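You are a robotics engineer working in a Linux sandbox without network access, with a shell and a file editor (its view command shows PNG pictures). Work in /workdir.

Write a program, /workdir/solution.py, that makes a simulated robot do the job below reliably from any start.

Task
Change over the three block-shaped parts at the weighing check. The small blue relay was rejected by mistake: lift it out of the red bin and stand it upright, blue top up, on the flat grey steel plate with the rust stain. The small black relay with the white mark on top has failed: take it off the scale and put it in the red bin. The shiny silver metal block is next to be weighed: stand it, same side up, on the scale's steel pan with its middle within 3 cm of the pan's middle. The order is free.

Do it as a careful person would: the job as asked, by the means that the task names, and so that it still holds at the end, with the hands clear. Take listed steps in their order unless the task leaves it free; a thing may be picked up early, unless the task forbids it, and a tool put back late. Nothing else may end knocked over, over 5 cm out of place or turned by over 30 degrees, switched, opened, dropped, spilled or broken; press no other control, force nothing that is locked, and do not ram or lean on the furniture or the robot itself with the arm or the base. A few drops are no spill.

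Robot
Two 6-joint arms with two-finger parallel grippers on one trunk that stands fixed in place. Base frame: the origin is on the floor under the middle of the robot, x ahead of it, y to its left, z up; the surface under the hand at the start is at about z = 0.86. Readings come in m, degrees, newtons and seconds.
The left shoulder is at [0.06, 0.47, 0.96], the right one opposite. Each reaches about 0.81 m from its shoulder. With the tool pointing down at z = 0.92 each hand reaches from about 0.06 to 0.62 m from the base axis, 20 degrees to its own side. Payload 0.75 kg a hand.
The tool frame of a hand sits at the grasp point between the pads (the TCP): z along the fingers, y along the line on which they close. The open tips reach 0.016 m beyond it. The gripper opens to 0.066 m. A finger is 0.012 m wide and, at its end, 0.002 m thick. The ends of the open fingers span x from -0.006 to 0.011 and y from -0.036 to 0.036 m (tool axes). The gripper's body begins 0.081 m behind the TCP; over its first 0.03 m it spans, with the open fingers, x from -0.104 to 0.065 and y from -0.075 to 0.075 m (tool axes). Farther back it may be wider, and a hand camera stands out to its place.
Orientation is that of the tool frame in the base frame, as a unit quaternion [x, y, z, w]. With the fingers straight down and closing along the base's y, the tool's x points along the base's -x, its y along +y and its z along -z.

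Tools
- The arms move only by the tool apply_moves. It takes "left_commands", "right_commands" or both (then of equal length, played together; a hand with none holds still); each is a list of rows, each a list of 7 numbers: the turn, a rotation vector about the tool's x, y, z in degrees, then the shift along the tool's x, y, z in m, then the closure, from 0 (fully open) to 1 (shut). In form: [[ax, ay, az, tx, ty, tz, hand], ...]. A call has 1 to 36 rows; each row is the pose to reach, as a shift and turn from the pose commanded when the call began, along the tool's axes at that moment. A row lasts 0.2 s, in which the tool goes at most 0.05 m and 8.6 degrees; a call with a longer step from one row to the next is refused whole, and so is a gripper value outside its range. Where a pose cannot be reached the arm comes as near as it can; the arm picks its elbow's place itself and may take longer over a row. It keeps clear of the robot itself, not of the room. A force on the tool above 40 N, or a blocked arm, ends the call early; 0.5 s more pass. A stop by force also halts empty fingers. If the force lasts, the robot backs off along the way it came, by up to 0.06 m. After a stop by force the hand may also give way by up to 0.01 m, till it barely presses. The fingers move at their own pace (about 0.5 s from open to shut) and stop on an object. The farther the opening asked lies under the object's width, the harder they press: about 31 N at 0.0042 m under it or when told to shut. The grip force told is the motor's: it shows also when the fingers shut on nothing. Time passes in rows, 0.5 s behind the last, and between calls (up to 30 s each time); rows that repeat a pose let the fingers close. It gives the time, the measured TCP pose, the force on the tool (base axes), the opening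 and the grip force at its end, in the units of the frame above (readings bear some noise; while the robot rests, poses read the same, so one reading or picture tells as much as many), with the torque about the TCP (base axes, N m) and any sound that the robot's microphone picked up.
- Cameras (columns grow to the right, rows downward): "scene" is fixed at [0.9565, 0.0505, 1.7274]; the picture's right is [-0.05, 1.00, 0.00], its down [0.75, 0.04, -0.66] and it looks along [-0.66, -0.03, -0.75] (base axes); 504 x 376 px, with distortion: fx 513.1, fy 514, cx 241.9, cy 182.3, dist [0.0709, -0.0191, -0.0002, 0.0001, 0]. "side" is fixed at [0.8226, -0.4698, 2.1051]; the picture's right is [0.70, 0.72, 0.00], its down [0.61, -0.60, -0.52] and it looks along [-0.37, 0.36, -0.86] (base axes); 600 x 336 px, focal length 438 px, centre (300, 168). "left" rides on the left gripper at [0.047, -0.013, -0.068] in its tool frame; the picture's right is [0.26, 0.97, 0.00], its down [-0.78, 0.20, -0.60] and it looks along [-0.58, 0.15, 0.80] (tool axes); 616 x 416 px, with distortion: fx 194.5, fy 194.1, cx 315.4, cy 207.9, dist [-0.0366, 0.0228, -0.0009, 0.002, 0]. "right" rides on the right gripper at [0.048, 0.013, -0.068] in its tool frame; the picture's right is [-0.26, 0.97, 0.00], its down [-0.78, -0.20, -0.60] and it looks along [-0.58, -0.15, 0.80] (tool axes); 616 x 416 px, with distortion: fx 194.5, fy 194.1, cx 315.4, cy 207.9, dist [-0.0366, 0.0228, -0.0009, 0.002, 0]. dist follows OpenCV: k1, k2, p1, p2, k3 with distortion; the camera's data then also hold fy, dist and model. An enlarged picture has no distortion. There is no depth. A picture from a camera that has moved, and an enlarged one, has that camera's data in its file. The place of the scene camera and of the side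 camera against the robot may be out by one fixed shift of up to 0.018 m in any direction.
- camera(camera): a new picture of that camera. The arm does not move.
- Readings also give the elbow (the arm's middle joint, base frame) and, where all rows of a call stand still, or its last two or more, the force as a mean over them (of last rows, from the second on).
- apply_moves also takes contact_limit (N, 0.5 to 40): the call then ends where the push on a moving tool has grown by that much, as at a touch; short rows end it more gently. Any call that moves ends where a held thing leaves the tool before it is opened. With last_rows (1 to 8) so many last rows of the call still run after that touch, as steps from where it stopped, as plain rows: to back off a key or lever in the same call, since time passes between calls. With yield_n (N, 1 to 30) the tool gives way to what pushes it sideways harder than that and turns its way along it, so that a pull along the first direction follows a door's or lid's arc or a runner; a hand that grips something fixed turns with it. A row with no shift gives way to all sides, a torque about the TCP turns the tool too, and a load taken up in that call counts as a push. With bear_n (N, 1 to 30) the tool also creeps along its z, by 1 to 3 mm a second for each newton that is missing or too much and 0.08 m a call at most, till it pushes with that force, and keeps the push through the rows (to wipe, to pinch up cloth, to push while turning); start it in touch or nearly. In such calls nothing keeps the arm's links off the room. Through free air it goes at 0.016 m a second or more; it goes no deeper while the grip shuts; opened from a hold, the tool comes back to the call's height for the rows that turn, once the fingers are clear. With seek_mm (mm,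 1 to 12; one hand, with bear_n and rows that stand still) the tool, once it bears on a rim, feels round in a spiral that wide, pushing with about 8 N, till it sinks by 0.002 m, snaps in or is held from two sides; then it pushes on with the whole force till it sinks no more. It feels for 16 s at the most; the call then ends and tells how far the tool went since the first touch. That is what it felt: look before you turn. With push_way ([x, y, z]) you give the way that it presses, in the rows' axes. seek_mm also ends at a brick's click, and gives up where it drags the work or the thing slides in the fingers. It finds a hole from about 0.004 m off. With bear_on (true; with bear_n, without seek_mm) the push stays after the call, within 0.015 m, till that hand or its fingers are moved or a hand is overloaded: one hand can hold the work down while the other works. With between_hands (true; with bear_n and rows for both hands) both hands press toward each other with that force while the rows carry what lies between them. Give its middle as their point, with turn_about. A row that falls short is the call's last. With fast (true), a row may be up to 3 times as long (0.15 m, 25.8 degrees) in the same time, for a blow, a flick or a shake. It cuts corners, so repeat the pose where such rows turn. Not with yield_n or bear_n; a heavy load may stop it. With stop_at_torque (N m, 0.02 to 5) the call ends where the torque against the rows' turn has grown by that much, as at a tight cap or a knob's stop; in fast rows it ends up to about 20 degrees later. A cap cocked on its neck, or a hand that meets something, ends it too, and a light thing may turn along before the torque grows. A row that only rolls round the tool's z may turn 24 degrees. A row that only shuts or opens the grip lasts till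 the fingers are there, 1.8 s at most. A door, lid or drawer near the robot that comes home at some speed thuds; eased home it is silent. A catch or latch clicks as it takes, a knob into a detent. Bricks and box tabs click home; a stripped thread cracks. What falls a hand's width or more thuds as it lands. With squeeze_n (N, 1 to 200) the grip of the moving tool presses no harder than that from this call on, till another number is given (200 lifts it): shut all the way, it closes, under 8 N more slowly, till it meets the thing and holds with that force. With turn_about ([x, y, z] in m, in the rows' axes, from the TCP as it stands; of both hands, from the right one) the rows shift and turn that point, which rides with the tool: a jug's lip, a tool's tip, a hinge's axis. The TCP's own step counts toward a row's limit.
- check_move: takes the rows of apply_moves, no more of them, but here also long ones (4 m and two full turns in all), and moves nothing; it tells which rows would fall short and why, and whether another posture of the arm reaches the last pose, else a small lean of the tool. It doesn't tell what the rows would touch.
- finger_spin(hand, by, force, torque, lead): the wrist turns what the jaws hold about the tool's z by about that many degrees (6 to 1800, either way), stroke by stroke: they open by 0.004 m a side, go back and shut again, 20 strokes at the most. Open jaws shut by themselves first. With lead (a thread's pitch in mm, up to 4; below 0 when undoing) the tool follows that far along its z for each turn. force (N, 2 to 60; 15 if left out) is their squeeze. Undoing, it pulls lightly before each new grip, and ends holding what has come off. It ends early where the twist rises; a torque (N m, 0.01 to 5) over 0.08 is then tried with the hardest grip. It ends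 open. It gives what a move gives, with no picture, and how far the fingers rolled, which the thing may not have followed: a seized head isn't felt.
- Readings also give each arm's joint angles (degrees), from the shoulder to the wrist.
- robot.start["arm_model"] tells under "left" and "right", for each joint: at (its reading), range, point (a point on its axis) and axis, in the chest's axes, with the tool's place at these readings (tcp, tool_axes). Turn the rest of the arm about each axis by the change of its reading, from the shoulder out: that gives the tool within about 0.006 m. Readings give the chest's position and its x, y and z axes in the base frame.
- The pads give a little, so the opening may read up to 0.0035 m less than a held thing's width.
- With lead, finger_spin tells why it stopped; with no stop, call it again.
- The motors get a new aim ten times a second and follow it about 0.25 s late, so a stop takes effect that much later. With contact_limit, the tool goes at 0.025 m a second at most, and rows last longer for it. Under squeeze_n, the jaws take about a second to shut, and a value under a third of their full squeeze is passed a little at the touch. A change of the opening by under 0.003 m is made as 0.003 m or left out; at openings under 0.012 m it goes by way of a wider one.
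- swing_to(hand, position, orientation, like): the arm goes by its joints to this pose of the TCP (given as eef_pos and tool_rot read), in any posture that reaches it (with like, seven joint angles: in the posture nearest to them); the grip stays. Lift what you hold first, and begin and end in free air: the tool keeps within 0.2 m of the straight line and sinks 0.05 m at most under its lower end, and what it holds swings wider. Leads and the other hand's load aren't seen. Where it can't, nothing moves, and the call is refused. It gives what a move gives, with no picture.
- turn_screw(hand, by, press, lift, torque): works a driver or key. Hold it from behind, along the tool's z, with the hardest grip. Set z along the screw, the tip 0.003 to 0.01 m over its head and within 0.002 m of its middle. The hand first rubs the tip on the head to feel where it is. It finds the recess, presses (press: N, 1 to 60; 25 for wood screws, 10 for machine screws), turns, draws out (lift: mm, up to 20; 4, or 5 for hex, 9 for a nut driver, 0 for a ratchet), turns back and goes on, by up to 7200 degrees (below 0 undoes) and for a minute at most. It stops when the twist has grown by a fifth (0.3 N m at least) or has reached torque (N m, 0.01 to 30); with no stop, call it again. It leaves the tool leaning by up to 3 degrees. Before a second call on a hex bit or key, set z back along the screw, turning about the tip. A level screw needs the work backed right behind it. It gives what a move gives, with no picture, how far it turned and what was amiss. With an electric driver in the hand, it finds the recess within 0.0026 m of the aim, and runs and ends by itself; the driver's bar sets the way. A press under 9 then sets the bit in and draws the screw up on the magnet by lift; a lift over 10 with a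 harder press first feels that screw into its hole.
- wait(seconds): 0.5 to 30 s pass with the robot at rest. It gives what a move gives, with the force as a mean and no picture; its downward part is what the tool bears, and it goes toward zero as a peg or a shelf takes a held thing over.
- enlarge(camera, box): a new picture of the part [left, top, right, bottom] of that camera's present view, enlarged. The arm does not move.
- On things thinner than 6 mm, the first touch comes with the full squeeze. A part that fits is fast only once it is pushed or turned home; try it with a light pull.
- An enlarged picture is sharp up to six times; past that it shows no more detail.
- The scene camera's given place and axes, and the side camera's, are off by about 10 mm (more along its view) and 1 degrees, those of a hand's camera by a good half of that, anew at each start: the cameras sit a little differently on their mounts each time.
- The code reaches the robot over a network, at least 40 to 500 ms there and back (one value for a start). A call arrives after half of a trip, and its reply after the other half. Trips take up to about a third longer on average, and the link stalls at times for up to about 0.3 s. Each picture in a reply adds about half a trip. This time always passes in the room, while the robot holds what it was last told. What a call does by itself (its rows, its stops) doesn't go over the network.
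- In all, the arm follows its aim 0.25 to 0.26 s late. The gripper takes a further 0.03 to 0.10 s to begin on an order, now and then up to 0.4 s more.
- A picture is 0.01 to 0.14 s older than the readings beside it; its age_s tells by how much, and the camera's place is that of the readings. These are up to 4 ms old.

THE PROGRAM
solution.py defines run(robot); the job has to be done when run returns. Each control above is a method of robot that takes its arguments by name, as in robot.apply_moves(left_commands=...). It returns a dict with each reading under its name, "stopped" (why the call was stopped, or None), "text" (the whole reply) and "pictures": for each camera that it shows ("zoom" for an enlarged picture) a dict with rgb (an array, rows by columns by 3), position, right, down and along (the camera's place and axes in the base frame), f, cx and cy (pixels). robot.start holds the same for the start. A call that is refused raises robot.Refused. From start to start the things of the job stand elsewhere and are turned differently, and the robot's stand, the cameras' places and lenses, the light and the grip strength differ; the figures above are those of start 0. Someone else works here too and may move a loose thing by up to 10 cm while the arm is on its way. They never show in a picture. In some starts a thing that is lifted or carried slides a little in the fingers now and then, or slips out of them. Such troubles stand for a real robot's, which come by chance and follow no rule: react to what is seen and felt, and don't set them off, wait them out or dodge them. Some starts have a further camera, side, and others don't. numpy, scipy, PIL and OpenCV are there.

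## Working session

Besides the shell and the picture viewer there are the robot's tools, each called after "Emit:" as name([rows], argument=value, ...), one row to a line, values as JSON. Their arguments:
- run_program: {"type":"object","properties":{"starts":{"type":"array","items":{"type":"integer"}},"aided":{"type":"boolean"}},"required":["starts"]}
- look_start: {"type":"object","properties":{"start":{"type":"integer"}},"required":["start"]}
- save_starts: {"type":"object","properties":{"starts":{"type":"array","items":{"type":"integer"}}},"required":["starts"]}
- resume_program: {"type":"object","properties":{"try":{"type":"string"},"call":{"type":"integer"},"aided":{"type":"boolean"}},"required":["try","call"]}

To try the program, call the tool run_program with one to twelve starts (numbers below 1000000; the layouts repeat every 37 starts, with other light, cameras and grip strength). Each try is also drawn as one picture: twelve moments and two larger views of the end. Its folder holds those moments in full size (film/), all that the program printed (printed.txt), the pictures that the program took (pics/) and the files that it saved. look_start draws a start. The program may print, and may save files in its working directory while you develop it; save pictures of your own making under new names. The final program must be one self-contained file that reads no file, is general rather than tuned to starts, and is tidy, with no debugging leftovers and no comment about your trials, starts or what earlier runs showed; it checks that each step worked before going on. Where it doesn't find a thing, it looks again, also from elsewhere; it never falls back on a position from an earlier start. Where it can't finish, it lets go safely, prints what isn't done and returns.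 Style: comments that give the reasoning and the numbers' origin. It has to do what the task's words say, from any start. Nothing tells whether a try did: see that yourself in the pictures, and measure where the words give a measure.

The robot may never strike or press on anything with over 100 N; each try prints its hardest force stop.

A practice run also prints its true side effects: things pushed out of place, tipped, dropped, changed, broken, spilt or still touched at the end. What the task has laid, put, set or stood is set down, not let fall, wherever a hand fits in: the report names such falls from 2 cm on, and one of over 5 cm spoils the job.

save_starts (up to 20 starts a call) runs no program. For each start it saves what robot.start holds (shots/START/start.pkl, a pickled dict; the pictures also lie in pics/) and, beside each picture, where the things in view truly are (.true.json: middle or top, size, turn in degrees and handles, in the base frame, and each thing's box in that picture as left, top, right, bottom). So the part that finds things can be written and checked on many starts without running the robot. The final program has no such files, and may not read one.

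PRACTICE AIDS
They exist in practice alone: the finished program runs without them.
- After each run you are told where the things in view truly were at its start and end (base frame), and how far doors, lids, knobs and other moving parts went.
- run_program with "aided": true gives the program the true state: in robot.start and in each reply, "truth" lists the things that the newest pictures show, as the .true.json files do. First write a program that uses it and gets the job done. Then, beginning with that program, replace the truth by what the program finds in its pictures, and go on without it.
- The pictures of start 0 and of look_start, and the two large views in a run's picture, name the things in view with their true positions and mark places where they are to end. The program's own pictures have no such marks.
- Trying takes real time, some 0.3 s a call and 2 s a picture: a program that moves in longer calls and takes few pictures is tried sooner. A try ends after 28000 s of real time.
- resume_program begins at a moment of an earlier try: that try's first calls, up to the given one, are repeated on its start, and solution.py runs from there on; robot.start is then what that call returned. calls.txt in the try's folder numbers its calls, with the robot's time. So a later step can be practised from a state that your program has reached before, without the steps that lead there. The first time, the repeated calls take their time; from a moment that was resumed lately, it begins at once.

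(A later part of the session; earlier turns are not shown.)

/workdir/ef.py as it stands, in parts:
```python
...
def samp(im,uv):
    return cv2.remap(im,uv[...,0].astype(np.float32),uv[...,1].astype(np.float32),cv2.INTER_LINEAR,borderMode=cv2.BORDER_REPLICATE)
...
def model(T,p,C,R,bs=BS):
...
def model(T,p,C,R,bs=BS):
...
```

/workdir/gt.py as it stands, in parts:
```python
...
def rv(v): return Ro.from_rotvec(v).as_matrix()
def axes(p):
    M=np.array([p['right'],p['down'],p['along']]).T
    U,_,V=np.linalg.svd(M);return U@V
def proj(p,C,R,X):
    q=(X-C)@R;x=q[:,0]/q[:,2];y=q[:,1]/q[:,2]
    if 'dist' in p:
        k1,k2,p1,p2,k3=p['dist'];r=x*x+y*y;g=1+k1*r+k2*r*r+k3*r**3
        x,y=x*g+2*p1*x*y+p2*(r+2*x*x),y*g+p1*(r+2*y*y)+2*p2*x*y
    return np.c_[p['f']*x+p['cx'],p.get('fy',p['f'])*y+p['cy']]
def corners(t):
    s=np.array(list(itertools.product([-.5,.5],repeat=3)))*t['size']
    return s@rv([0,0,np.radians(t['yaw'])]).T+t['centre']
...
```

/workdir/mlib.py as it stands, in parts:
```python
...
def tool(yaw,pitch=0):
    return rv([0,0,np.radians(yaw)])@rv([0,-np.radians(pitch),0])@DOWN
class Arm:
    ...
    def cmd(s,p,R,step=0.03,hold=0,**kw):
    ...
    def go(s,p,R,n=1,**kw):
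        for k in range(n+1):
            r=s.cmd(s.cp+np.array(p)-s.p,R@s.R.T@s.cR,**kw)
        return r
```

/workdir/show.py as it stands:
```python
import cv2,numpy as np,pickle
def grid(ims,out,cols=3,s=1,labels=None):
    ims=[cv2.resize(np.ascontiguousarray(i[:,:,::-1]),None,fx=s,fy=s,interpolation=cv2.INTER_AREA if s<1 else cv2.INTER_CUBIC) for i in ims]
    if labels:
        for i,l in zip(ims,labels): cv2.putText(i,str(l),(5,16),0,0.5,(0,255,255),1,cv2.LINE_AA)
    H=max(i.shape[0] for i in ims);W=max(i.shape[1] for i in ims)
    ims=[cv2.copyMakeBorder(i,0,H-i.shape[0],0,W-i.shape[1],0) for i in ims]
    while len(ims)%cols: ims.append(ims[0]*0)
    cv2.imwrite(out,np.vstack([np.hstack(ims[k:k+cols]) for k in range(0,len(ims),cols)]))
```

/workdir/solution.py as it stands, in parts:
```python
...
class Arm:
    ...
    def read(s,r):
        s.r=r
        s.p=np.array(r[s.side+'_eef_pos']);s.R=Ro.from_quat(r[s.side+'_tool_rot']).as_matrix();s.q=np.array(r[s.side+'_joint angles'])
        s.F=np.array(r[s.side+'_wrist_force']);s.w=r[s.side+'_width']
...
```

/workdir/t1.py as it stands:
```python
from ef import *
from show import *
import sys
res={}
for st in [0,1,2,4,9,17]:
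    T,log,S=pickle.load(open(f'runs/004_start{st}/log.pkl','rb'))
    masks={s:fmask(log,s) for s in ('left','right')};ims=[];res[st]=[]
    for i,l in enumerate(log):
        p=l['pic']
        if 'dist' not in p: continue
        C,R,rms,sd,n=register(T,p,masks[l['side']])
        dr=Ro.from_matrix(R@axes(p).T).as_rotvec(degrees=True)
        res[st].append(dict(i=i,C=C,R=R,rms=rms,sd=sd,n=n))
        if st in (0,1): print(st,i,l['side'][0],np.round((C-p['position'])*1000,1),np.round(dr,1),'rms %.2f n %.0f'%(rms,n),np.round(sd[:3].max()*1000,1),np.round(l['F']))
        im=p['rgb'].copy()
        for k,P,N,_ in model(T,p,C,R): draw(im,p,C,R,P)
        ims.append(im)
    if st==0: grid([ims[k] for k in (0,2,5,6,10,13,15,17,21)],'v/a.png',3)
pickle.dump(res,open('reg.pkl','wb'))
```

View /workdir/v/a.png

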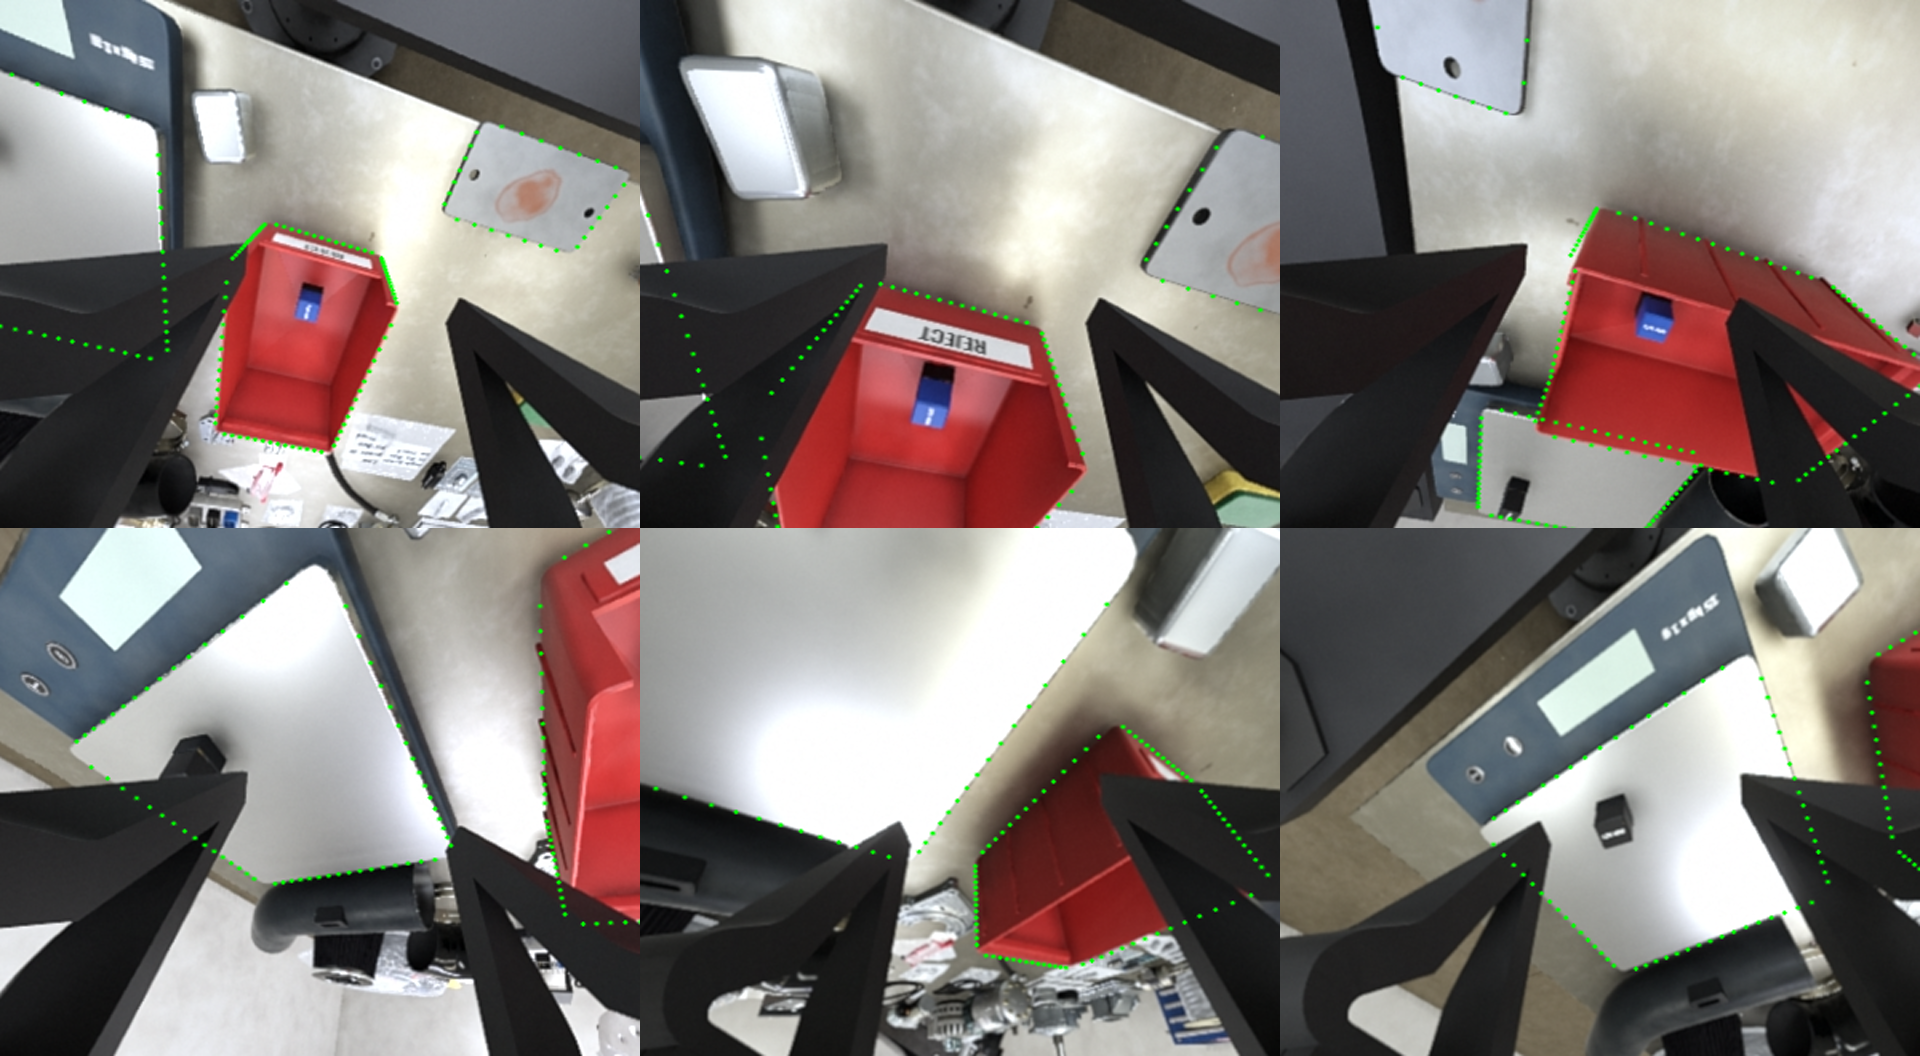

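```bash
cd /workdir; sed -i 's/^BS=.*/BS=[0.1168,0.116,0.0743,0.003,0.002,0.0043,0.127,0.072,0.140,0.145,0.9095,0,0.0853,0.0452]/' ef.py; sed -i "s/if st in (0,1): print/if st in (0,1,2) and (i<13 or i>20): print/; s/'rms %.2f n %.0f'%(rms,n),np.round(sd\[:3\].max()\*1000,1),np.round(l\['F'\])/'%.2f %.0f'%(rms,n)/" t1.py; python3 t1.py
cat > t3.py <<'E'
from ef import *
res=pickle.load(open('reg.pkl','rb'))
IDX=[0,1,3,4,5,6]
def fk(m,q):
    R=np.eye(3);t=np.zeros(3);ax=[];pt=[]
    for k in IDX:
        a=R@m['axis'][k];p=R@m['point'][k]+t;ax.append(a);pt.append(p+[0,0,0.96])
        Q=rv(a*np.radians(q[k]-m['at'][k]));R=Q@R;t=Q@(t-p)+p
    return np.array(ax),np.array(pt),R@m['tcp']+t+[0,0,0.96],R@np.array(m['tool_axes']).T
for st in res:
    T,log,S=pickle.load(open(f'runs/004_start{st}/log.pkl','rb'))
    for side in ('left','right'):
        A=[];b=[]
        for r in res[st]:
            l=log[r['i']]
            if l['side']!=side: continue
            ax,pt,tcp,Rt=fk(S['arm_model'][side],l['q']);C=np.array(l['pic']['position'])
            J=np.zeros((6,12));J[:3,:6]=np.cross(ax,C-pt).T;J[3:,:6]=ax.T;J[:3,6:9]=Rt;J[3:,9:]=Rt
            A.append(J);b.append(np.r_[r['C']-C,Ro.from_matrix(r['R']@axes(l['pic']).T).as_rotvec()])
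        A=np.array(A);b=np.array(b);w=np.r_[[1/0.002]*3,[1/0.006]*3]
        pr=np.diag(1/np.r_[[0.03]*6,[0.005]*3,[0.01]*3])
        x=np.linalg.lstsq(np.vstack([(A*w[:,None]).reshape(-1,12),pr]),np.r_[(b*w).ravel(),np.zeros(12)],rcond=None)[0]
        e=b-A@x
        print(st,side[0],np.round(np.degrees(x[:6]),1),np.round(x[6:9]*1000,1),np.round(np.degrees(x[9:]),1),'res',np.round(e[:,:3].std(0)*1000,1),np.round(np.degrees(e[:,3:].std(0)),2),'raw',np.round(b[:,:3].std(0)*1000,1),np.round(np.degrees(b[:,3:].std(0)),2))
E
python3 t3.py
```

```text
0 0 l [ 0.2 -0.4  5.2] [-0.7  0.8  2. ] 0.32 88
0 2 l [ 0.9 -2.2  4.6] [-0.6  0.9  2.5] 0.33 75
0 3 l [ 1.6 -1.9  4.3] [-0.9  0.8  2.8] 0.33 72
0 4 l [ 1.  -2.4  4.9] [-0.6  1.   2.5] 0.33 73
0 5 l [-1.  -0.6  3.1] [-0.8  1.   2.2] 0.37 79
0 6 l [-1.8 -0.5  3.7] [-0.6  1.3  2.3] 0.38 78
0 7 l [ 3.1 -2.1  4.9] [-0.5  1.9  2.2] 0.50 75
0 8 l [ 3.  -1.6  4.3] [-1.6  2.1  2. ] 0.50 59
0 9 l [-0.9 -1.   3.7] [-1.5  0.5  2. ] 0.37 70
0 10 l [ 4.2 -1.1  5.3] [-1.1  1.1  2.1] 0.41 42
0 11 l [ 6.2 -1.   8.4] [-0.5  2.1  1.7] 0.44 36
0 12 l [ 1.6 -1.1  4.6] [-0.9  0.7  2.2] 0.27 82
0 21 r [ 3.5 -7.2 12.4] [-0.4  1.1  2.9] 0.33 60
0 22 r [ 7.2 -3.8  9.6] [-0.   0.4  2.8] 0.34 74
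0 23 r [ 1.9 -7.7  7.9] [-0.8  0.3  2.4] 0.35 64
0 24 r [ 1.7 -9.6 10.2] [-1.1  0.6  2.5] 0.35 77
0 25 r [-2.9 -8.1 11.4] [-0.5  1.8  2.6] 0.22 65
0 26 r [-1.1 -9.5  8.1] [0.6 1.  2.7] 0.22 36
0 27 r [-1.1 -5.6 14.2] [0.2 2.3 2.8] 0.23 43
1 0 l [5.7 8.6 3.1] [ 2.6  1.  -1. ] 0.34 79
1 2 l [6.4 6.6 2.7] [ 2.9  1.  -1.1] 0.33 64
1 3 l [7.1 6.7 3.7] [ 2.7  1.3 -0.9] 0.35 59
1 4 l [6.6 6.7 3. ] [ 2.9  1.1 -1.1] 0.34 64
1 5 l [7.4 6.7 4.9] [ 2.7  1.  -1.2] 0.37 81
1 6 l [7.4 5.7 4.6] [ 2.4  0.8 -1.3] 0.37 82
1 7 l [9.1 1.9 5.6] [ 2.1  2.1 -1.1] 0.55 67
1 8 l [10.4  4.7  4.8] [ 2.2  2.7 -1.3] 0.57 53
1 9 l [4.8 6.2 3. ] [ 2.9  1.1 -0.5] 0.36 70
1 10 l [7.3 5.6 3.7] [ 2.6  1.8 -0.8] 0.23 45
1 11 l [7.7 4.  4.8] [ 2.9  2.1 -0.9] 0.41 32
1 12 l [6.4 5.8 3.3] [ 2.5  1.4 -1.1] 0.39 70
1 21 r [ 0.1 -0.3 -4.7] [2.2 0.6 0. ] 0.33 54
1 22 r [ 1.   1.  -7.4] [ 1.9  0.1 -0.2] 0.43 70
1 23 r [ 1.5  2.8 -6.3] [ 2.4  0.5 -0.1] 0.35 64
1 24 r [-1.2  2.1 -5.4] [2.2 0.9 0.1] 0.36 81
1 25 r [-2.9  0.2 -4.6] [2.7 0.5 0.2] 0.27 59
1 26 r [-3.1 -1.8 -7.7] [ 2.6 -0.4 -0.5] 0.24 44
1 27 r [-1.8  0.2 -0.4] [ 2.9  0.8 -0.1] 0.22 40
2 0 l [-1.4 -2.1  3.4] [-1.7  0.6  0.2] 0.35 82
2 2 l [-0.8 -4.6  3.4] [-1.6  0.7  1.3] 0.38 63
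2 3 l [ 0.3 -4.6  3.4] [-1.8  0.7  1.9] 0.39 58
2 4 l [-0.9 -5.4  2.2] [-1.3  0.6  1.4] 0.37 63
2 5 l [-3.6 -1.2  1.3] [-2.3  0.7  0.5] 0.43 68
2 6 l [-5.9 -2.2  1. ] [-2.3  1.   1.1] 0.41 66
2 7 l [-0.2 -1.7  1. ] [-2.9  1.2  0.9] 0.49 69
2 8 l [ 2.5 -4.1  4.7] [-2.7  1.3  1.2] 0.57 50
2 9 l [-1.7 -2.8  2.9] [-2.   0.4  0.6] 0.36 66
2 10 l [ 3.5 -2.1  4.3] [-2.1  0.7  0.6] 0.46 39
2 11 l [ 5. -2.  7.] [-1.7  1.6  0.5] 0.46 34
2 12 l [ 0.8 -2.3  3.9] [-2.   0.5  0.6] 0.40 65
2 21 r [1.3 3.3 8.7] [-2.1 -1.6 -3.6] 0.38 55
2 22 r [-1.2  5.3  8.7] [-3.  -1.9 -4. ] 0.36 77
2 23 r [-1.5  3.5  4. ] [-0.9 -1.5 -2.9] 0.37 58
2 24 r [-2.5  1.4  5.5] [-0.  -1.6 -2.9] 0.34 75
2 25 r [-2.5  5.9  4.4] [-0.4 -2.9 -3.5] 0.30 48
2 26 r [0.4 0.8 5.3] [-2.3 -1.7 -3. ] 0.16 33
2 27 r [1.2 4.4 7.6] [-1.  -2.6 -4. ] 0.24 37
0 l [-0.3  0.4 -1.1  0.9  1.2  1.8] [-1.1  1.  -1.9] [ 0.6 -0.  -0.2] res [1.9 1.4 1.7] [0.25 0.39 0.22] raw [2.  1.6 1.5] [0.34 0.59 0.27]
0 r [-0.7  0.  -0.2  1.3  0.5 -2.9] [ 1.3 -3.1 -9.5] [ 0.6  0.7 -0.3] res [1.1 1.2 1.6] [0.23 0.18 0.11] raw [2.7 1.8 2. ] [0.45 0.68 0.18]
1 l [-0.5  1.2 -1.7 -0.5  3.4 -1.4] [-3.7  1.7 -3.7] [-0.1 -0.   0.2] res [1.8 2.5 2. ] [0.26 0.37 0.16] raw [1.3 2.1 1.2] [0.29 0.52 0.26]
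1 r [-0.2 -0.5  0.9  1.7 -1.9  0.1] [ 1.6 -1.8  3.7] [-0.4  0.3  0. ] res [1.2 1.1 1.5] [0.13 0.24 0.12] raw [1.8 1.2 2. ] [0.28 0.35 0.24]
2 l [-0.5  0.1 -0.8  2.1  0.5  0.5] [-0.9 -1.   0.9] [ 0.2 -0.6 -0. ] res [2.2 1.2 1.6] [0.19 0.46 0.29] raw [2.7 1.5 1.8] [0.44 0.42 0.43]
2 r [ 1.2  0.6 -1.  -3.4  0.2  3.9] [ 1.2 -1.7 -7.1] [-0.5  0.3  0.5] res [1.3 1.1 1.6] [0.18 0.19 0.12] raw [1.5 1.5 1.7] [0.85 0.49 0.5 ]
4 l [ 1.2  0.4 -0.9 -2.   0.4 -2.6] [6.7 4.3 4.6] [ 0.5 -0.   0.2] res [1.5 1.  1.3] [0.17 0.3  0.17] raw [5.9 2.  1.7] [0.5  0.53 0.24]
4 r [-1.1  0.8  0.3  0.7  1.6  0.6] [-11.2  -1.2  -2.1] [0.4 0.1 0. ] res [0.7 1.4 1.2] [0.21 0.2  0.13] raw [3.7 4.2 1. ] [0.32 0.29 0.21]
9 l [-0.3  0.2 -1.2  1.4  1.2 -1.4] [-1.9  2.9  2. ] [0.2 0.  0.1] res [2.  1.  1.6] [0.22 0.45 0.22] raw [2.7 2.  1.7] [0.25 0.35 0.27]
9 r [ 1.6  0.8 -0.8 -3.6 -0.2  3.3] [-4.1  1.8 -0.7] [-0.2  0.1  0.3] res [2.5 1.5 1.3] [0.2  0.34 0.17] raw [3.3 2.  1.8] [0.82 0.56 0.48]
17 l [-0.2 -0.5 -0.3  1.7  0.   0.6] [ 7.3  3.7 -0.7] [ 0.  -0.3 -0.1] res [1.7 0.8 1.1] [0.19 0.29 0.15] raw [3.8 2.7 1.4] [0.26 0.34 0.26]
17 r [-0.2  0.3 -0.1  0.1  0.6 -0.5] [ 1.5  4.  -8.6] [ 0.3  0.5 -0.1] res [1.2 1.1 1.3] [0.2  0.15 0.13] raw [1.8 2.5 1.6] [0.25 0.33 0.11]
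```

```bash
cd /workdir; cat > exp.py <<'E'
def run(robot):
    L=Arm(robot,'left');Rr=Arm(robot,'right');log=[]
    Rr.cmd([0.25,-0.5,1.15],tool(0))
    sc=robot.start['pictures']['scene'];C=sc['position']
    p=np.array([0.44,-0.12,1.10]);v=p+[0,0.06,0]-C;v/=np.linalg.norm(v)
    z=np.array([0,-1.,0]);z-=v*(z@v);z/=np.linalg.norm(z)
    L.cmd([0.35,0.1,1.15],tool(-60,30))
    for x,grip in ((v,0),(np.cross(z,v),0),(np.cross(z,v),0.6),(v,0.6)):
        if x[2]>0: x=-x
        R=np.array([x,np.cross(z,x),z]).T
        L.grip=grip
        L.go(p,R,2,hold=2)
        q=np.array([sc['right'],sc['down'],sc['along']])@(p+[0,0.06,0]-C);u=sc['f']*q[:2]/q[2]+[sc['cx'],sc['cy']]
        r=robot.enlarge(camera='scene',box=[max(0,u[0]-110),u[1]-82,u[0]+110,u[1]+82])
        log.append(dict(p=L.p,R=L.R,w=L.w,pic=r['pictures']['zoom'],hand=robot.enlarge(camera='left',box=[200,100,430,255])['pictures']['zoom']))
    pickle.dump(log,open('log.pkl','wb'))
E
cat mlib.py exp.py > solution.py
```

```text
(no output)
```

Emit:
run_program(starts=[0])

```text
start 0: the program ran to its end; ended at 33 s after 22 calls; force stops 0; side effects: none; picture: runs/005_start0/film.png
truly, at the start (base frame, m): skirted relay middle [0.45, 0.15, 0.887], turned -90.0 degrees; bare steel backing plate middle [0.262, 0.349, 0.865], turned -89.0 degrees; skirted relay middle [0.361, -0.171, 0.933], turned -13.0 degrees; red reject bin middle [0.49, 0.15, 0.922], turned -90.0 degrees; billet alloy block middle [0.293, 0.035, 0.883], turned -72.0 degrees; parts scale pan top [0.445, -0.16, 0.91], turned 180.0 degrees; scale power key middle [0.265, -0.22, 0.894], slid to -0.0 (shut 0.0, open 0.002); parts scale middle [0.41, -0.16, 0.885], turned 180.0 degrees; scale tare key middle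 [0.265, -0.27, 0.894], slid to -0.0 (shut 0.0, open 0.002)
truly, at the end (base frame, m): skirted relay middle [0.45, 0.15, 0.887], turned -90.0 degrees; bare steel backing plate middle [0.262, 0.349, 0.865], turned -89.0 degrees; skirted relay middle [0.361, -0.171, 0.933], turned -13.0 degrees; red reject bin middle [0.49, 0.15, 0.922], turned -90.0 degrees; billet alloy block middle [0.293, 0.035, 0.883], turned -72.0 degrees; parts scale pan top [0.445, -0.16, 0.91], turned 180.0 degrees; parts scale middle [0.41, -0.16, 0.885], turned 180.0 degrees; scale power key middle [0.265, -0.22, 0.894], slid to -0.0 (shut 0.0, open 0.002); scale tare key middle [0.265, -0.27, 0.894], slid to -0.0 (shut 0.0, open 0.002); intake tube middle [0.716, -0.282, 0.911], turned -90.0 degrees; hose clamp middle [0.787, -0.067, 0.866], turned -90.0 degrees; hose clamp middle [0.793, -0.062, 0.879], turned -90.0 degrees; machined pump bracket middle [0.731, 0.098, 0.871], turned -90.0 degrees
truly, parts that move: scale power key slides from 0 (shut) to 2 (open) mm: -0 at the start, -0 to -0 on the way, -0 at the end; scale tare key slides from 0 (shut) to 2 (open) mm: -0 at the start, -0 to -0 on the way, -0 at the end
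```

```bash
cd /workdir; cat > t4.py <<'E'
from ef import *
from show import *
log=pickle.load(open('runs/005_start0/log.pkl','rb'));ims=[]
for k,l in enumerate(log):
    p=l['pic'];C=np.array(p['position']);R=axes(p)
    a,z=np.meshgrid(np.arange(-130,130,0.4)/1000,np.arange(-190,40,0.4)/1000)
    X=np.c_[a.ravel()*(k in(1,2)),a.ravel()*(k in (0,3)),z.ravel()]@l['R'].T+l['p']
    im=samp(p['rgb'],proj(p,C,R,X).reshape(*a.shape,2));im=(255*(im/255)**0.55).astype('uint8')
    for g in range(-120,130,20):
        u=int((g+130)/0.4);cv2.line(im,(u,0),(u,8),(255,0,0),1);cv2.putText(im,str(g),(u-12,20),0,0.35,(255,0,0))
        for h in range(-180,40,20): cv2.circle(im,(u,int((h+190)/0.4)),1,(255,0,0),-1)
    for h in range(-180,40,20): cv2.putText(im,str(h),(0,int((h+190)/0.4)+4),0,0.35,(255,0,0))
    ims.append(im);print(l['w'])
grid(ims[:3],'v/a.png',3)
E
python3 t4.py
```

```text
0.066
0.066
0.0261
0.0261
```

View /workdir/v/a.png

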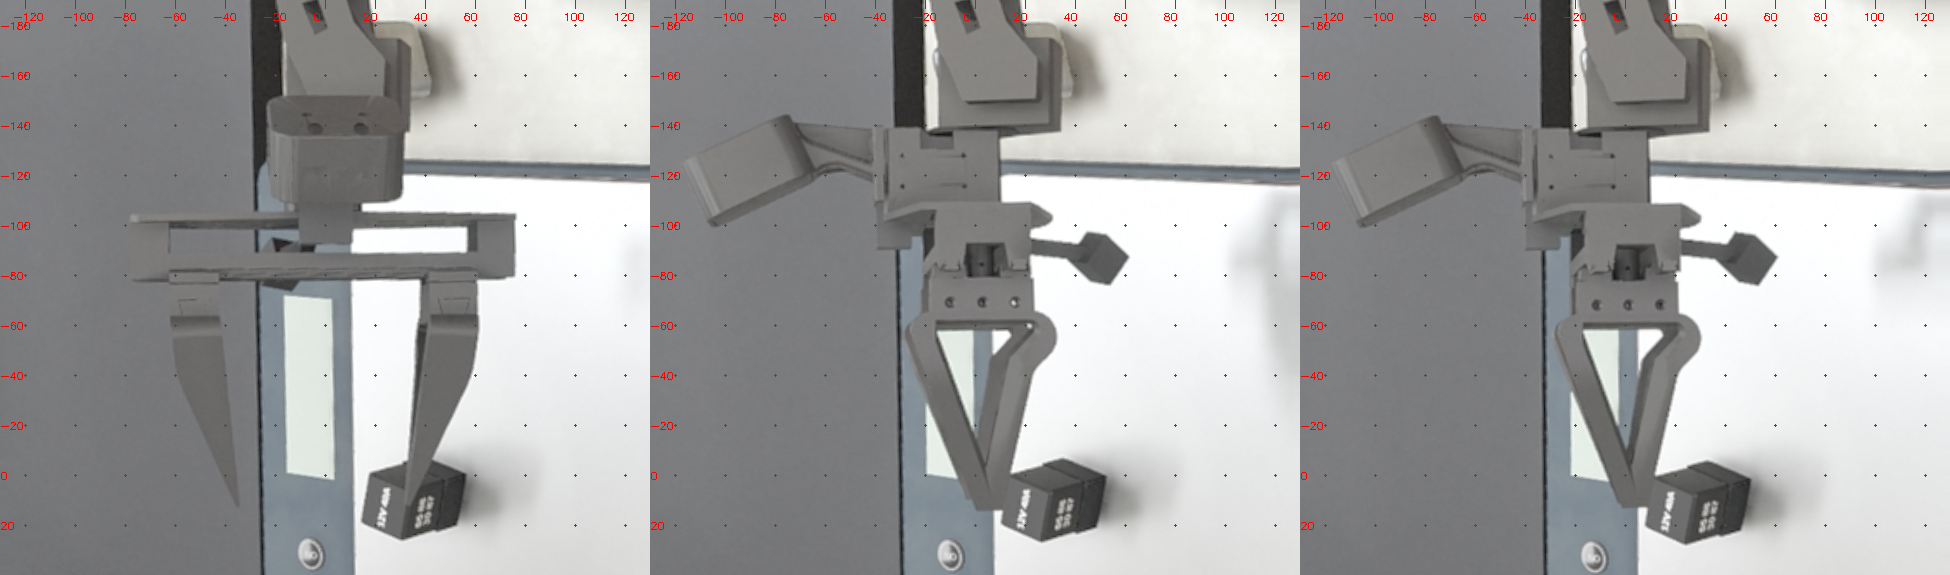

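```bash
mkdir -p /workdir/src; cd /workdir
cat > src/a_base.py <<'E'
"""Change over the three parts at the weighing check.

Blue relay: red bin -> steel plate.  Black relay: scale -> red bin.  Silver block: bench -> pan.

The arms' readings are off by degrees, so the hand cameras do the measuring.  Outlines of the
bin, pan, plate and fingertips are fitted to every picture, and one Kalman filter turns the fits
into joint offsets, camera mounts and the places of the things.  A small planner then picks arm,
grip and path from reach and clearance.  Neither arm reaches both bin and pan's middle, so a part
may be set down once between the arms.  Every step is checked in a fresh picture.

Lengths are in metres and angles in radians.  A pose is a 4 x 4 matrix in the base frame.
"""
import itertools

import cv2
import numpy as np
from scipy.ndimage import gaussian_filter1d
from scipy.spatial.transform import Rotation

DEG = np.pi / 180
UP = np.array([0.0, 0.0, 1.0])
SIDES = ("left", "right")

# The bench height is given by the task; the other sizes are measured on the things themselves.
BENCH = 0.86
RELAY_SIZE = (0.028, 0.028, 0.046)
BLOCK_SIZE = (0.043, 0.054, 0.046)
BLOCK_ROUNDING = 0.004
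PLATE_SIZE = (0.170, 0.090, 0.010)
PAN_SIZE = (0.280, 0.290, 0.050)     # the height is that of the pan over the bench
PANEL_SIZE = (0.080, 0.300, 0.036)   # the scale's strip with keys and display, on the pan's -x side
BIN_SIZE = (0.233, 0.149, 0.126)     # at the rim; the open front is on the bin's -x side
BIN_TAPER = (0.003, 0.004)           # each wall stands this much farther in at the bottom
BIN_FRONT = 0.072                    # height of the low front wall
BIN_FLANGE = 0.013                   # the side walls reach this far round the front
BIN_WALL = 0.004                     # thickness of the walls and the floor

# The gripper in its tool frame: from the task's figures, and from pictures where these give none.
FULL_OPENING = 0.066
TIP = 0.016                          # the fingertips reach this far beyond the TCP
PAD_X = 0.0025                       # the middle of the pads lies this far along the tool's x
# A finger's sections: z, x from, x to (about its tip's middle), y from, y to (beyond the opening).
FINGER = ((TIP, -0.006, 0.006, 0.001, 0.003),
          (-0.020, -0.0185, 0.0185, 0.004, 0.0175),
          (-0.040, -0.026, 0.026, 0.006, 0.027),
          (-0.056, -0.031, 0.031, 0.007, 0.029),
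          (-0.081, -0.022, 0.022, 0.008, 0.029))
FINGER_X = {-1: 0.005, 1: 0.0}       # the two fingertips are staggered along x


def frame(shift=(0, 0, 0), turn=(0, 0, 0)):
    """The pose with this shift and this rotation vector."""
    pose = np.eye(4)
    pose[:3, :3] = cv2.Rodrigues(np.array(turn, float))[0]
    pose[:3, 3] = shift
    return pose


def offset(start, end):
    """Shift and rotation vector that lead from one pose to another, in the first one's axes."""
    step = np.linalg.inv(start) @ end
    return np.r_[step[:3, 3], Rotation.from_matrix(step[:3, :3]).as_rotvec()]


def carry(pose, points):
    return points @ pose[:3, :3].T + pose[:3, 3]


def into(pose, points):
    return (points - pose[:3, 3]) @ pose[:3, :3]


def unit(vectors):
    return vectors / (np.linalg.norm(vectors, axis=-1, keepdims=True) + 1e-12)


def wrap(angle, period=2 * np.pi):
    return (angle + period / 2) % period - period / 2


def ring(x0, x1, y0, y1, z):
    return np.array([(x0, y0, z), (x1, y0, z), (x1, y1, z), (x0, y1, z)], float)


def centred_ring(length, width, z):
    return ring(-length / 2, length / 2, -width / 2, width / 2, z)


def ring_edges(corners):
    return [(corners[i], corners[(i + 1) % 4]) for i in range(4)]


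def prism(low, high):
    """Faces and edges of the solid between two rings of four corners."""
    walls = [(low[i], low[(i + 1) % 4], high[(i + 1) % 4], high[i]) for i in range(4)]
    return np.array([low, high] + walls), ring_edges(low) + ring_edges(high) + list(zip(low, high))


def along_edges(edges, spacing, margin=0.0):
    """Points on these edges, leaving out a margin at the corners, and the edges' directions."""
    points, ways = [], []
    for a, b in edges:
        length = np.linalg.norm(b - a)
        count = max(2, round((length - 2 * margin) / spacing) + 1)
        points.append(a + np.linspace(margin, length - margin, count)[:, None] * unit(b - a))
        ways.append(np.tile(unit(b - a), (count, 1)))
    return np.vstack(points), np.vstack(ways)


def first_hit(faces, eye, points):
    """Where the ray from the eye to each point first meets a face: 1 at the point, inf for never."""
    rays = points - eye
    nearest = np.full(len(points), np.inf)
    for face in faces:
        # A ray passes through a convex face if it is on the same side of all four edges.
        sides = rays @ np.cross(face - eye, np.roll(face, -1, axis=0) - eye).T
        normal = np.cross(face[2] - face[0], face[3] - face[1])
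        share = (face[0] - eye) @ normal / (rays @ normal + 1e-18)
        through = ((sides > 0).all(1) | (sides < 0).all(1)) & (share > 0)
        nearest[through] = np.minimum(nearest, share)[through]
    return nearest


def finger_rings(opening):
    """For each finger the rings of its sections, from the tip back."""
    return [[ring(x + x0, x + x1, sign * (opening / 2 + y0), sign * (opening / 2 + y1), z)
             for z, x0, x1, y0, y1 in FINGER] for sign, x in FINGER_X.items()]


def finger_faces(opening):
    return np.vstack([prism(a, b)[0] for rings in finger_rings(opening)
                      for a, b in zip(rings, rings[1:])])


def bin_shape():
    """Faces and edges of the bin: a floor, three high walls and a low front."""
    length, width, height = BIN_SIZE
    top = centred_ring(length, width, height)
    low = centred_ring(length - 2 * BIN_TAPER[0], width - 2 * BIN_TAPER[1], 0)
    lip = low + (top - low) * BIN_FRONT / height
    faces = [low, (low[3], low[0], lip[0], lip[3])]
    faces += [(low[i], low[i + 1], top[i + 1], top[i]) for i in range(3)]
    edges = ring_edges(top)[:3] + ring_edges(low) + [(lip[3], lip[0])] + list(zip(low, top))
    return np.array(faces), edges


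class Linkage:
    """An arm's geometry: two links from the shoulder to a wrist whose three axes meet."""

    def __init__(self, model, chest):
        points = np.array(model["point"]) + chest
        self.shoulder = points[1]
        self.upper = np.linalg.norm(points[3] - points[1])
        self.fore = np.linalg.norm(points[5] - points[3])
        self.hand = np.linalg.norm(np.array(model["tcp"]) + chest - points[5])

    def wrist(self, tool):
        return tool[:3, 3] - self.hand * tool[:3, 2]

    def stretch(self, tool):
        """Distance from the shoulder to the wrist."""
        return np.linalg.norm(self.wrist(tool) - self.shoulder)

    def joints(self, tool):
        """Axis and a point on it for each of the six joints, with the elbow up."""
        wrist = self.wrist(tool)
        span = min(self.stretch(tool), self.upper + self.fore - 1e-4)
        out = unit(wrist - self.shoulder)
        across = unit(np.cross(UP, out))
        reach = (span ** 2 + self.upper ** 2 - self.fore ** 2) / (2 * span)
        rise = np.sqrt(max(self.upper ** 2 - reach ** 2, 0))
        elbow = self.shoulder + reach * out + rise * np.cross(out, across)
        forearm = unit(wrist - elbow)
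        axes = (UP, across, across, forearm, unit(np.cross(forearm, tool[:3, 2])), tool[:3, 2])
        return axes, (self.shoulder, self.shoulder, elbow, wrist, wrist, wrist)

    def wrist_angles(self, tool):
        """The wrist's bend, and its roll from where the hand camera faces the shoulder."""
        (_, _, _, forearm, hinge, fingers), _ = self.joints(tool)
        roll = np.arctan2(np.cross(hinge, tool[:3, 1]) @ fingers, hinge @ tool[:3, 1])
        return np.arccos(np.clip(forearm @ fingers, -1, 1)), roll

    def shifted(self, tool, offsets):
        """Where the tool gets to if each joint turns on by its offset."""
        for axis, point, angle in reversed(list(zip(*self.joints(tool), offsets))):
            tool = frame(point, axis * angle) @ frame(-point) @ tool
        return tool
E
cat > src/b_view.py <<'E'


# ---------------------------------------------------------------------------------- pictures

def sample(image, pixels):
    pixels = pixels.astype(np.float32)
    return cv2.remap(image, pixels[..., 0], pixels[..., 1], cv2.INTER_LINEAR,
                     borderMode=cv2.BORDER_REPLICATE)


def soft(value, low, high):
    """0 below low, 1 above high."""
    return np.clip((value - low) / (high - low), 0, 1)


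class View:
    """One picture with its lens, its camera's pose as told, and maps of the colours that matter."""

    def __init__(self, camera, picture):
        self.camera = camera
        self.told = np.eye(4)
        axes = np.column_stack([picture[key] for key in ("right", "down", "along")])
        self.told[:3, :3] = Rotation.from_matrix(axes).as_matrix()
        self.told[:3, 3] = picture["position"]
        self.focal = np.array([picture["f"], picture.get("fy", picture["f"])])
        self.centre = np.array([picture["cx"], picture["cy"]]) - 0.5   # counted from pixel middles
        self.distortion = np.array(picture.get("dist", np.zeros(5)), float)
        self.rgb = cv2.GaussianBlur(picture["rgb"].astype(np.float32) / 255, (0, 0), 0.6)
        self.extent = np.array(self.rgb.shape[1::-1])
        self.masked = np.zeros(self.rgb.shape[:2], np.float32)
        # Colours are judged by ratios, which hold under any light; the 0.05 quiets dark grain.
        r, g, b = cv2.split(self.rgb)
        self.red = soft((r - np.maximum(g, b)) / (r + 0.05), 0.15, 0.45)
        self.blue = soft((b - np.maximum(r, g)) / (b + 0.05), 0.2, 0.35)
        self.dark = soft(self.rgb.max(axis=2), 0.36, 0.22)
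        self.rust = soft((r - g) / (r + 0.05), 0.06, 0.16) * (1 - self.red)
        # Edge images.  Blue and black relays are both low in red against all that they stand on.
        self.channels = {"any": self.rgb, "red": 0.5 * self.red, "shade": -r}

    def pixels(self, points):
        """Pixels of points in the camera's frame, and which of them fall in the picture."""
        depth = np.maximum(points[..., 2], 1e-3)
        x, y = np.clip(points[..., 0] / depth, -3, 3), np.clip(points[..., 1] / depth, -3, 3)
        k1, k2, p1, p2, k3 = self.distortion
        r2 = x * x + y * y
        gain = 1 + r2 * (k1 + r2 * (k2 + r2 * k3))
        bent = np.stack([x * gain + 2 * p1 * x * y + p2 * (r2 + 2 * x * x),
                         y * gain + 2 * p2 * x * y + p1 * (r2 + 2 * y * y)], axis=-1)
        pixels = bent * self.focal + self.centre
        # The lens formula folds back far outside the picture, so the angle is limited as well.
        widest = 1.2 * np.linalg.norm(self.extent / 2 / self.focal)
        inside = (pixels > 2).all(-1) & (pixels < self.extent - 3).all(-1)
        return pixels, inside & (points[..., 2] > 0.02) & (r2 < widest ** 2)

    def mask_out(self, faces):
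        """Marks as unusable the pixels that show these faces, given in the camera's frame."""
        columns, rows = self.extent // 4
        grid = np.stack(np.meshgrid(np.arange(columns), np.arange(rows)), -1).reshape(-1, 1, 2)
        lens = np.array([[self.focal[0], 0, self.centre[0]], [0, self.focal[1], self.centre[1]],
                         [0, 0, 1]])
        rays = cv2.undistortPoints(grid * 4.0 + 1.5, lens, self.distortion).reshape(-1, 2)
        hit = np.isfinite(first_hit(faces, np.zeros(3), np.c_[rays, np.ones(len(rays))]))
        mask = cv2.dilate(hit.reshape(rows, columns).astype(np.float32), np.ones((3, 3)))
        self.masked = cv2.resize(mask, tuple(self.extent), interpolation=cv2.INTER_NEAREST)


def silhouette(faces, edges, eye, spacing, margin):
    """The points of a solid's edges that lie on its outline, and the way inward from each."""
    points, ways = along_edges(edges, spacing, margin)
    side = unit(np.cross(ways, points - eye))
    covered = [np.isfinite(first_hit(faces, eye, points + step * side)) for step in (3e-4, -3e-4)]
    on_outline = covered[0] != covered[1]
    return points[on_outline], (side * np.where(covered[0], 1, -1)[:, None])[on_outline]


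def rim(corners, eye, spacing, margin):
    """Points round a flat face, and for each a way across its edge."""
    points, ways = along_edges(ring_edges(corners), spacing, margin)
    return points, unit(np.cross(ways, points - eye))


def edge_strength(contrast):
    """Contrast over two pixels as a value from 0 to 1; a faint but real edge (0.06) gives 0.5."""
    return contrast ** 2 / (contrast ** 2 + 0.06 ** 2)


class Outline:
    """A model's edge points as a picture should show them if the model stands at a given pose."""

    def __init__(self, view, model, pose, cover):
        points, inward = model.outline(into(pose, np.zeros(3)))
        placed = carry(pose, points)
        pixels, usable = view.pixels(placed)
        usable &= first_hit(cover, np.zeros(3), placed) > 0.97
        usable &= sample(view.masked, pixels[None])[0] == 0
        self.view, self.channel = view, view.channels[model.channel]
        self.share, self.count = usable.mean(), usable.sum()
        points, inward, placed = points[usable], inward[usable], placed[usable]
        self.pixels = pixels[usable]
        # How the pixel moves as the point moves along each of the model's axes.
        flow = np.stack([view.pixels(placed + 1e-5 * axis)[0] - self.pixels
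                         for axis in pose[:3, :3].T], axis=-1) / 1e-5
        ways = np.cross(inward, points - into(pose, np.zeros(3)))
        self.tangent = unit(np.einsum("nij,nj->ni", flow, ways))
        normal = self.tangent[:, ::-1] * (-1, 1)
        self.normal = normal * np.sign(np.einsum("ni,nij,nj->n", normal, flow, inward))[:, None]
        slope = np.einsum("ni,nij->nj", self.normal, flow)
        self.jacobian = np.c_[slope, np.cross(points, slope)]
        self.scale = np.linalg.norm(slope, axis=1)       # pixels per metre

    def contrast(self, reach):
        """Edge contrast at each pixel step across the outline, from -reach to reach."""
        steps = np.arange(-reach - 1, reach + 2)[None, :, None]
        line = self.pixels[:, None] + steps * self.normal[:, None]
        profile = sum(sample(self.channel, line + k * self.tangent[:, None]) for k in (-1.5, 0, 1.5))
        change = (profile[:, 2:] - profile[:, :-2]) / 3
        change = np.linalg.norm(change, axis=2) / 1.5 if change.ndim == 3 else np.maximum(change, 0)
        return change * (sample(self.view.masked, line[:, 1:-1]) == 0)


def best_shift(outline, reach, mean, spread, rng):
    """The pose change that lays most of the outline on edges, by ever narrower random trials."""
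    contrast = outline.contrast(reach)
    strength = contrast / (contrast + 0.1)
    stiffness = np.linalg.inv(spread)
    centre, cloud = mean, spread
    for blur in np.geomspace(max(reach / 10, 1), 0.8, 8):
        smooth = gaussian_filter1d(strength, blur, axis=1) * np.sqrt(blur)
        smooth = np.pad(smooth - smooth.mean(axis=1, keepdims=True), ((0, 0), (1, 1)))
        trials = rng.multivariate_normal(centre, cloud, 2000, check_valid="ignore")
        steps = np.clip(np.rint(trials @ outline.jacobian.T) + reach + 1, 0, 2 * reach + 2)
        score = smooth[np.arange(outline.count), steps.astype(int)].sum(axis=1)
        score -= 0.5 * (((trials - mean) @ stiffness) * (trials - mean)).sum(axis=1)
        best = trials[np.argsort(-score)[:40]]
        centre, cloud = best.mean(axis=0), 1.3 * np.cov(best.T)
    return centre


class Fit:
    """A model fitted to a picture, starting from a pose in the camera's frame and its covariance.

    match is the share of the visible outline that lies on an edge, share the visible part of
    the outline, and information the inverse covariance that the picture alone gives the pose.
    """

    def __init__(self, view, model, start, spread, cover):
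        self.pose, self.match, self.share, self.information = start, 0.0, 0.0, np.zeros((6, 6))
        rng = np.random.default_rng(0)
        for narrowing in (1.0, 0.05, None, None, None):
            outline = Outline(view, model, self.pose, cover)
            self.share = outline.share
            if outline.count < 8:
                self.match = 0.0
                return
            back = offset(self.pose, start)
            if narrowing is None:
                step = self._refine(outline, back, spread)
            else:
                play = np.sqrt((outline.jacobian @ (narrowing * spread) * outline.jacobian).sum(1))
                reach = int(np.clip(3 * np.percentile(play, 80), 4, 45))
                step = best_shift(outline, reach, np.zeros(6), narrowing * spread, rng)
            self.pose = self.pose @ frame(step[:3], step[3:])

    def _refine(self, outline, back, spread):
        """One robust least-squares step onto the nearest edges."""
        contrast = outline.contrast(3)
        steps = np.arange(-3, 4)
        peaked = (contrast * np.exp(-steps ** 2 / 18)) ** 4 + 1e-20
        gaps = peaked @ steps / peaked.sum(axis=1)
        strength = edge_strength(contrast.max(axis=1))
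        # Half a pixel of noise and 0.7 mm of model error, which some four neighbours share.
        variance = 0.5 ** 2 + (0.0007 * outline.scale) ** 2
        jacobian, stiffness, step = outline.jacobian, np.linalg.inv(spread), np.zeros(6)
        for _ in range(4):
            agreement = 1 / (1 + (jacobian @ step - gaps) ** 2 / (2 * variance))
            weight = strength * agreement / (4 * variance)
            self.information = jacobian.T @ (jacobian * weight[:, None])
            step = np.linalg.solve(self.information + stiffness,
                                   jacobian.T @ (weight * gaps) + stiffness @ back)
        self.match = float(np.mean(strength * agreement))
        return step
E
cat > t5.py <<'E'
# finger model check
import pickle,sys
exec(open('src/a_base.py').read()+open('src/b_view.py').read())
from show import grid
np.set_printoptions(precision=4,suppress=True,linewidth=200)
class Tips:
    channel='shade'
    def __init__(s,w): s.w=w
    def outline(s,eye):
        R=finger_rings(s.w);P=[];N=[]
        for r in R:
            f,e=prism(r[0],r[1]);e=e[:4]+e[8:]
            p,n=silhouette(f,e,eye,0.002,0.001);P.append(p);N.append(n)
        return np.vstack(P),np.vstack(N)
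def toolof(d,h):
    T=np.eye(4);T[:3,:3]=Rotation.from_quat(d[h+'_tool_rot']).as_matrix();T[:3,3]=d[h+'_eef_pos'];return T
ims=[];D=[]
for st in [0,1,2,4,9,17]:
    T,log,S=pickle.load(open(f'runs/004_start{st}/log.pkl','rb'))
    for l in log:
        if 'dist' in l['pic']: continue
        h=l['side'];v=View(h,l['pic']);M=np.linalg.inv(View(h,S['pictures'][h]).told)@toolof(S,h)
        f=Fit(v,Tips(l['w']),M,np.diag([0.005]*3+[0.002]*3)**2,[])
        print(st,h,offset(M,f.pose)[:3]*1000,round(f.match,2),round(f.share,2))
        o=Outline(v,Tips(l['w']),f.pose,[]);im=l['pic']['rgb'].copy()
        im=(255*(im/255)**0.6).astype('uint8')
        for u in o.pixels: cv2.circle(im,tuple(np.round(u*16).astype(int)),14,(0,255,0),-1,cv2.LINE_AA,4)
        ims.append(im)
grid(ims[:6],'v/a.png',3)
E
python3 t5.py
```

```text
0 left [1.7349 3.2656 2.2006] 0.57 0.77
0 right [-4.1858  5.2132  8.3064] 0.54 0.85
1 left [1.5399 1.2632 0.5506] 0.6 0.76
1 right [-2.1046  2.3089 -3.4243] 0.48 0.7
2 left [2.874  5.6802 0.1008] 0.57 0.76
2 right [-3.7336  3.516   5.994 ] 0.55 0.82
4 left [-6.3993 -0.0588 -4.0186] 0.53 0.69
4 right [2.1126 6.4912 3.4967] 0.33 0.78
9 left [ 2.7457  1.1347 -0.6332] 0.59 0.74
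9 right [ 2.107  -1.8245 -0.8475] 0.55 0.77
17 left [-6.5493 -0.4816  2.9415] 0.56 0.78
17 right [-4.4866 -3.6441  7.0121] 0.56 0.84
```

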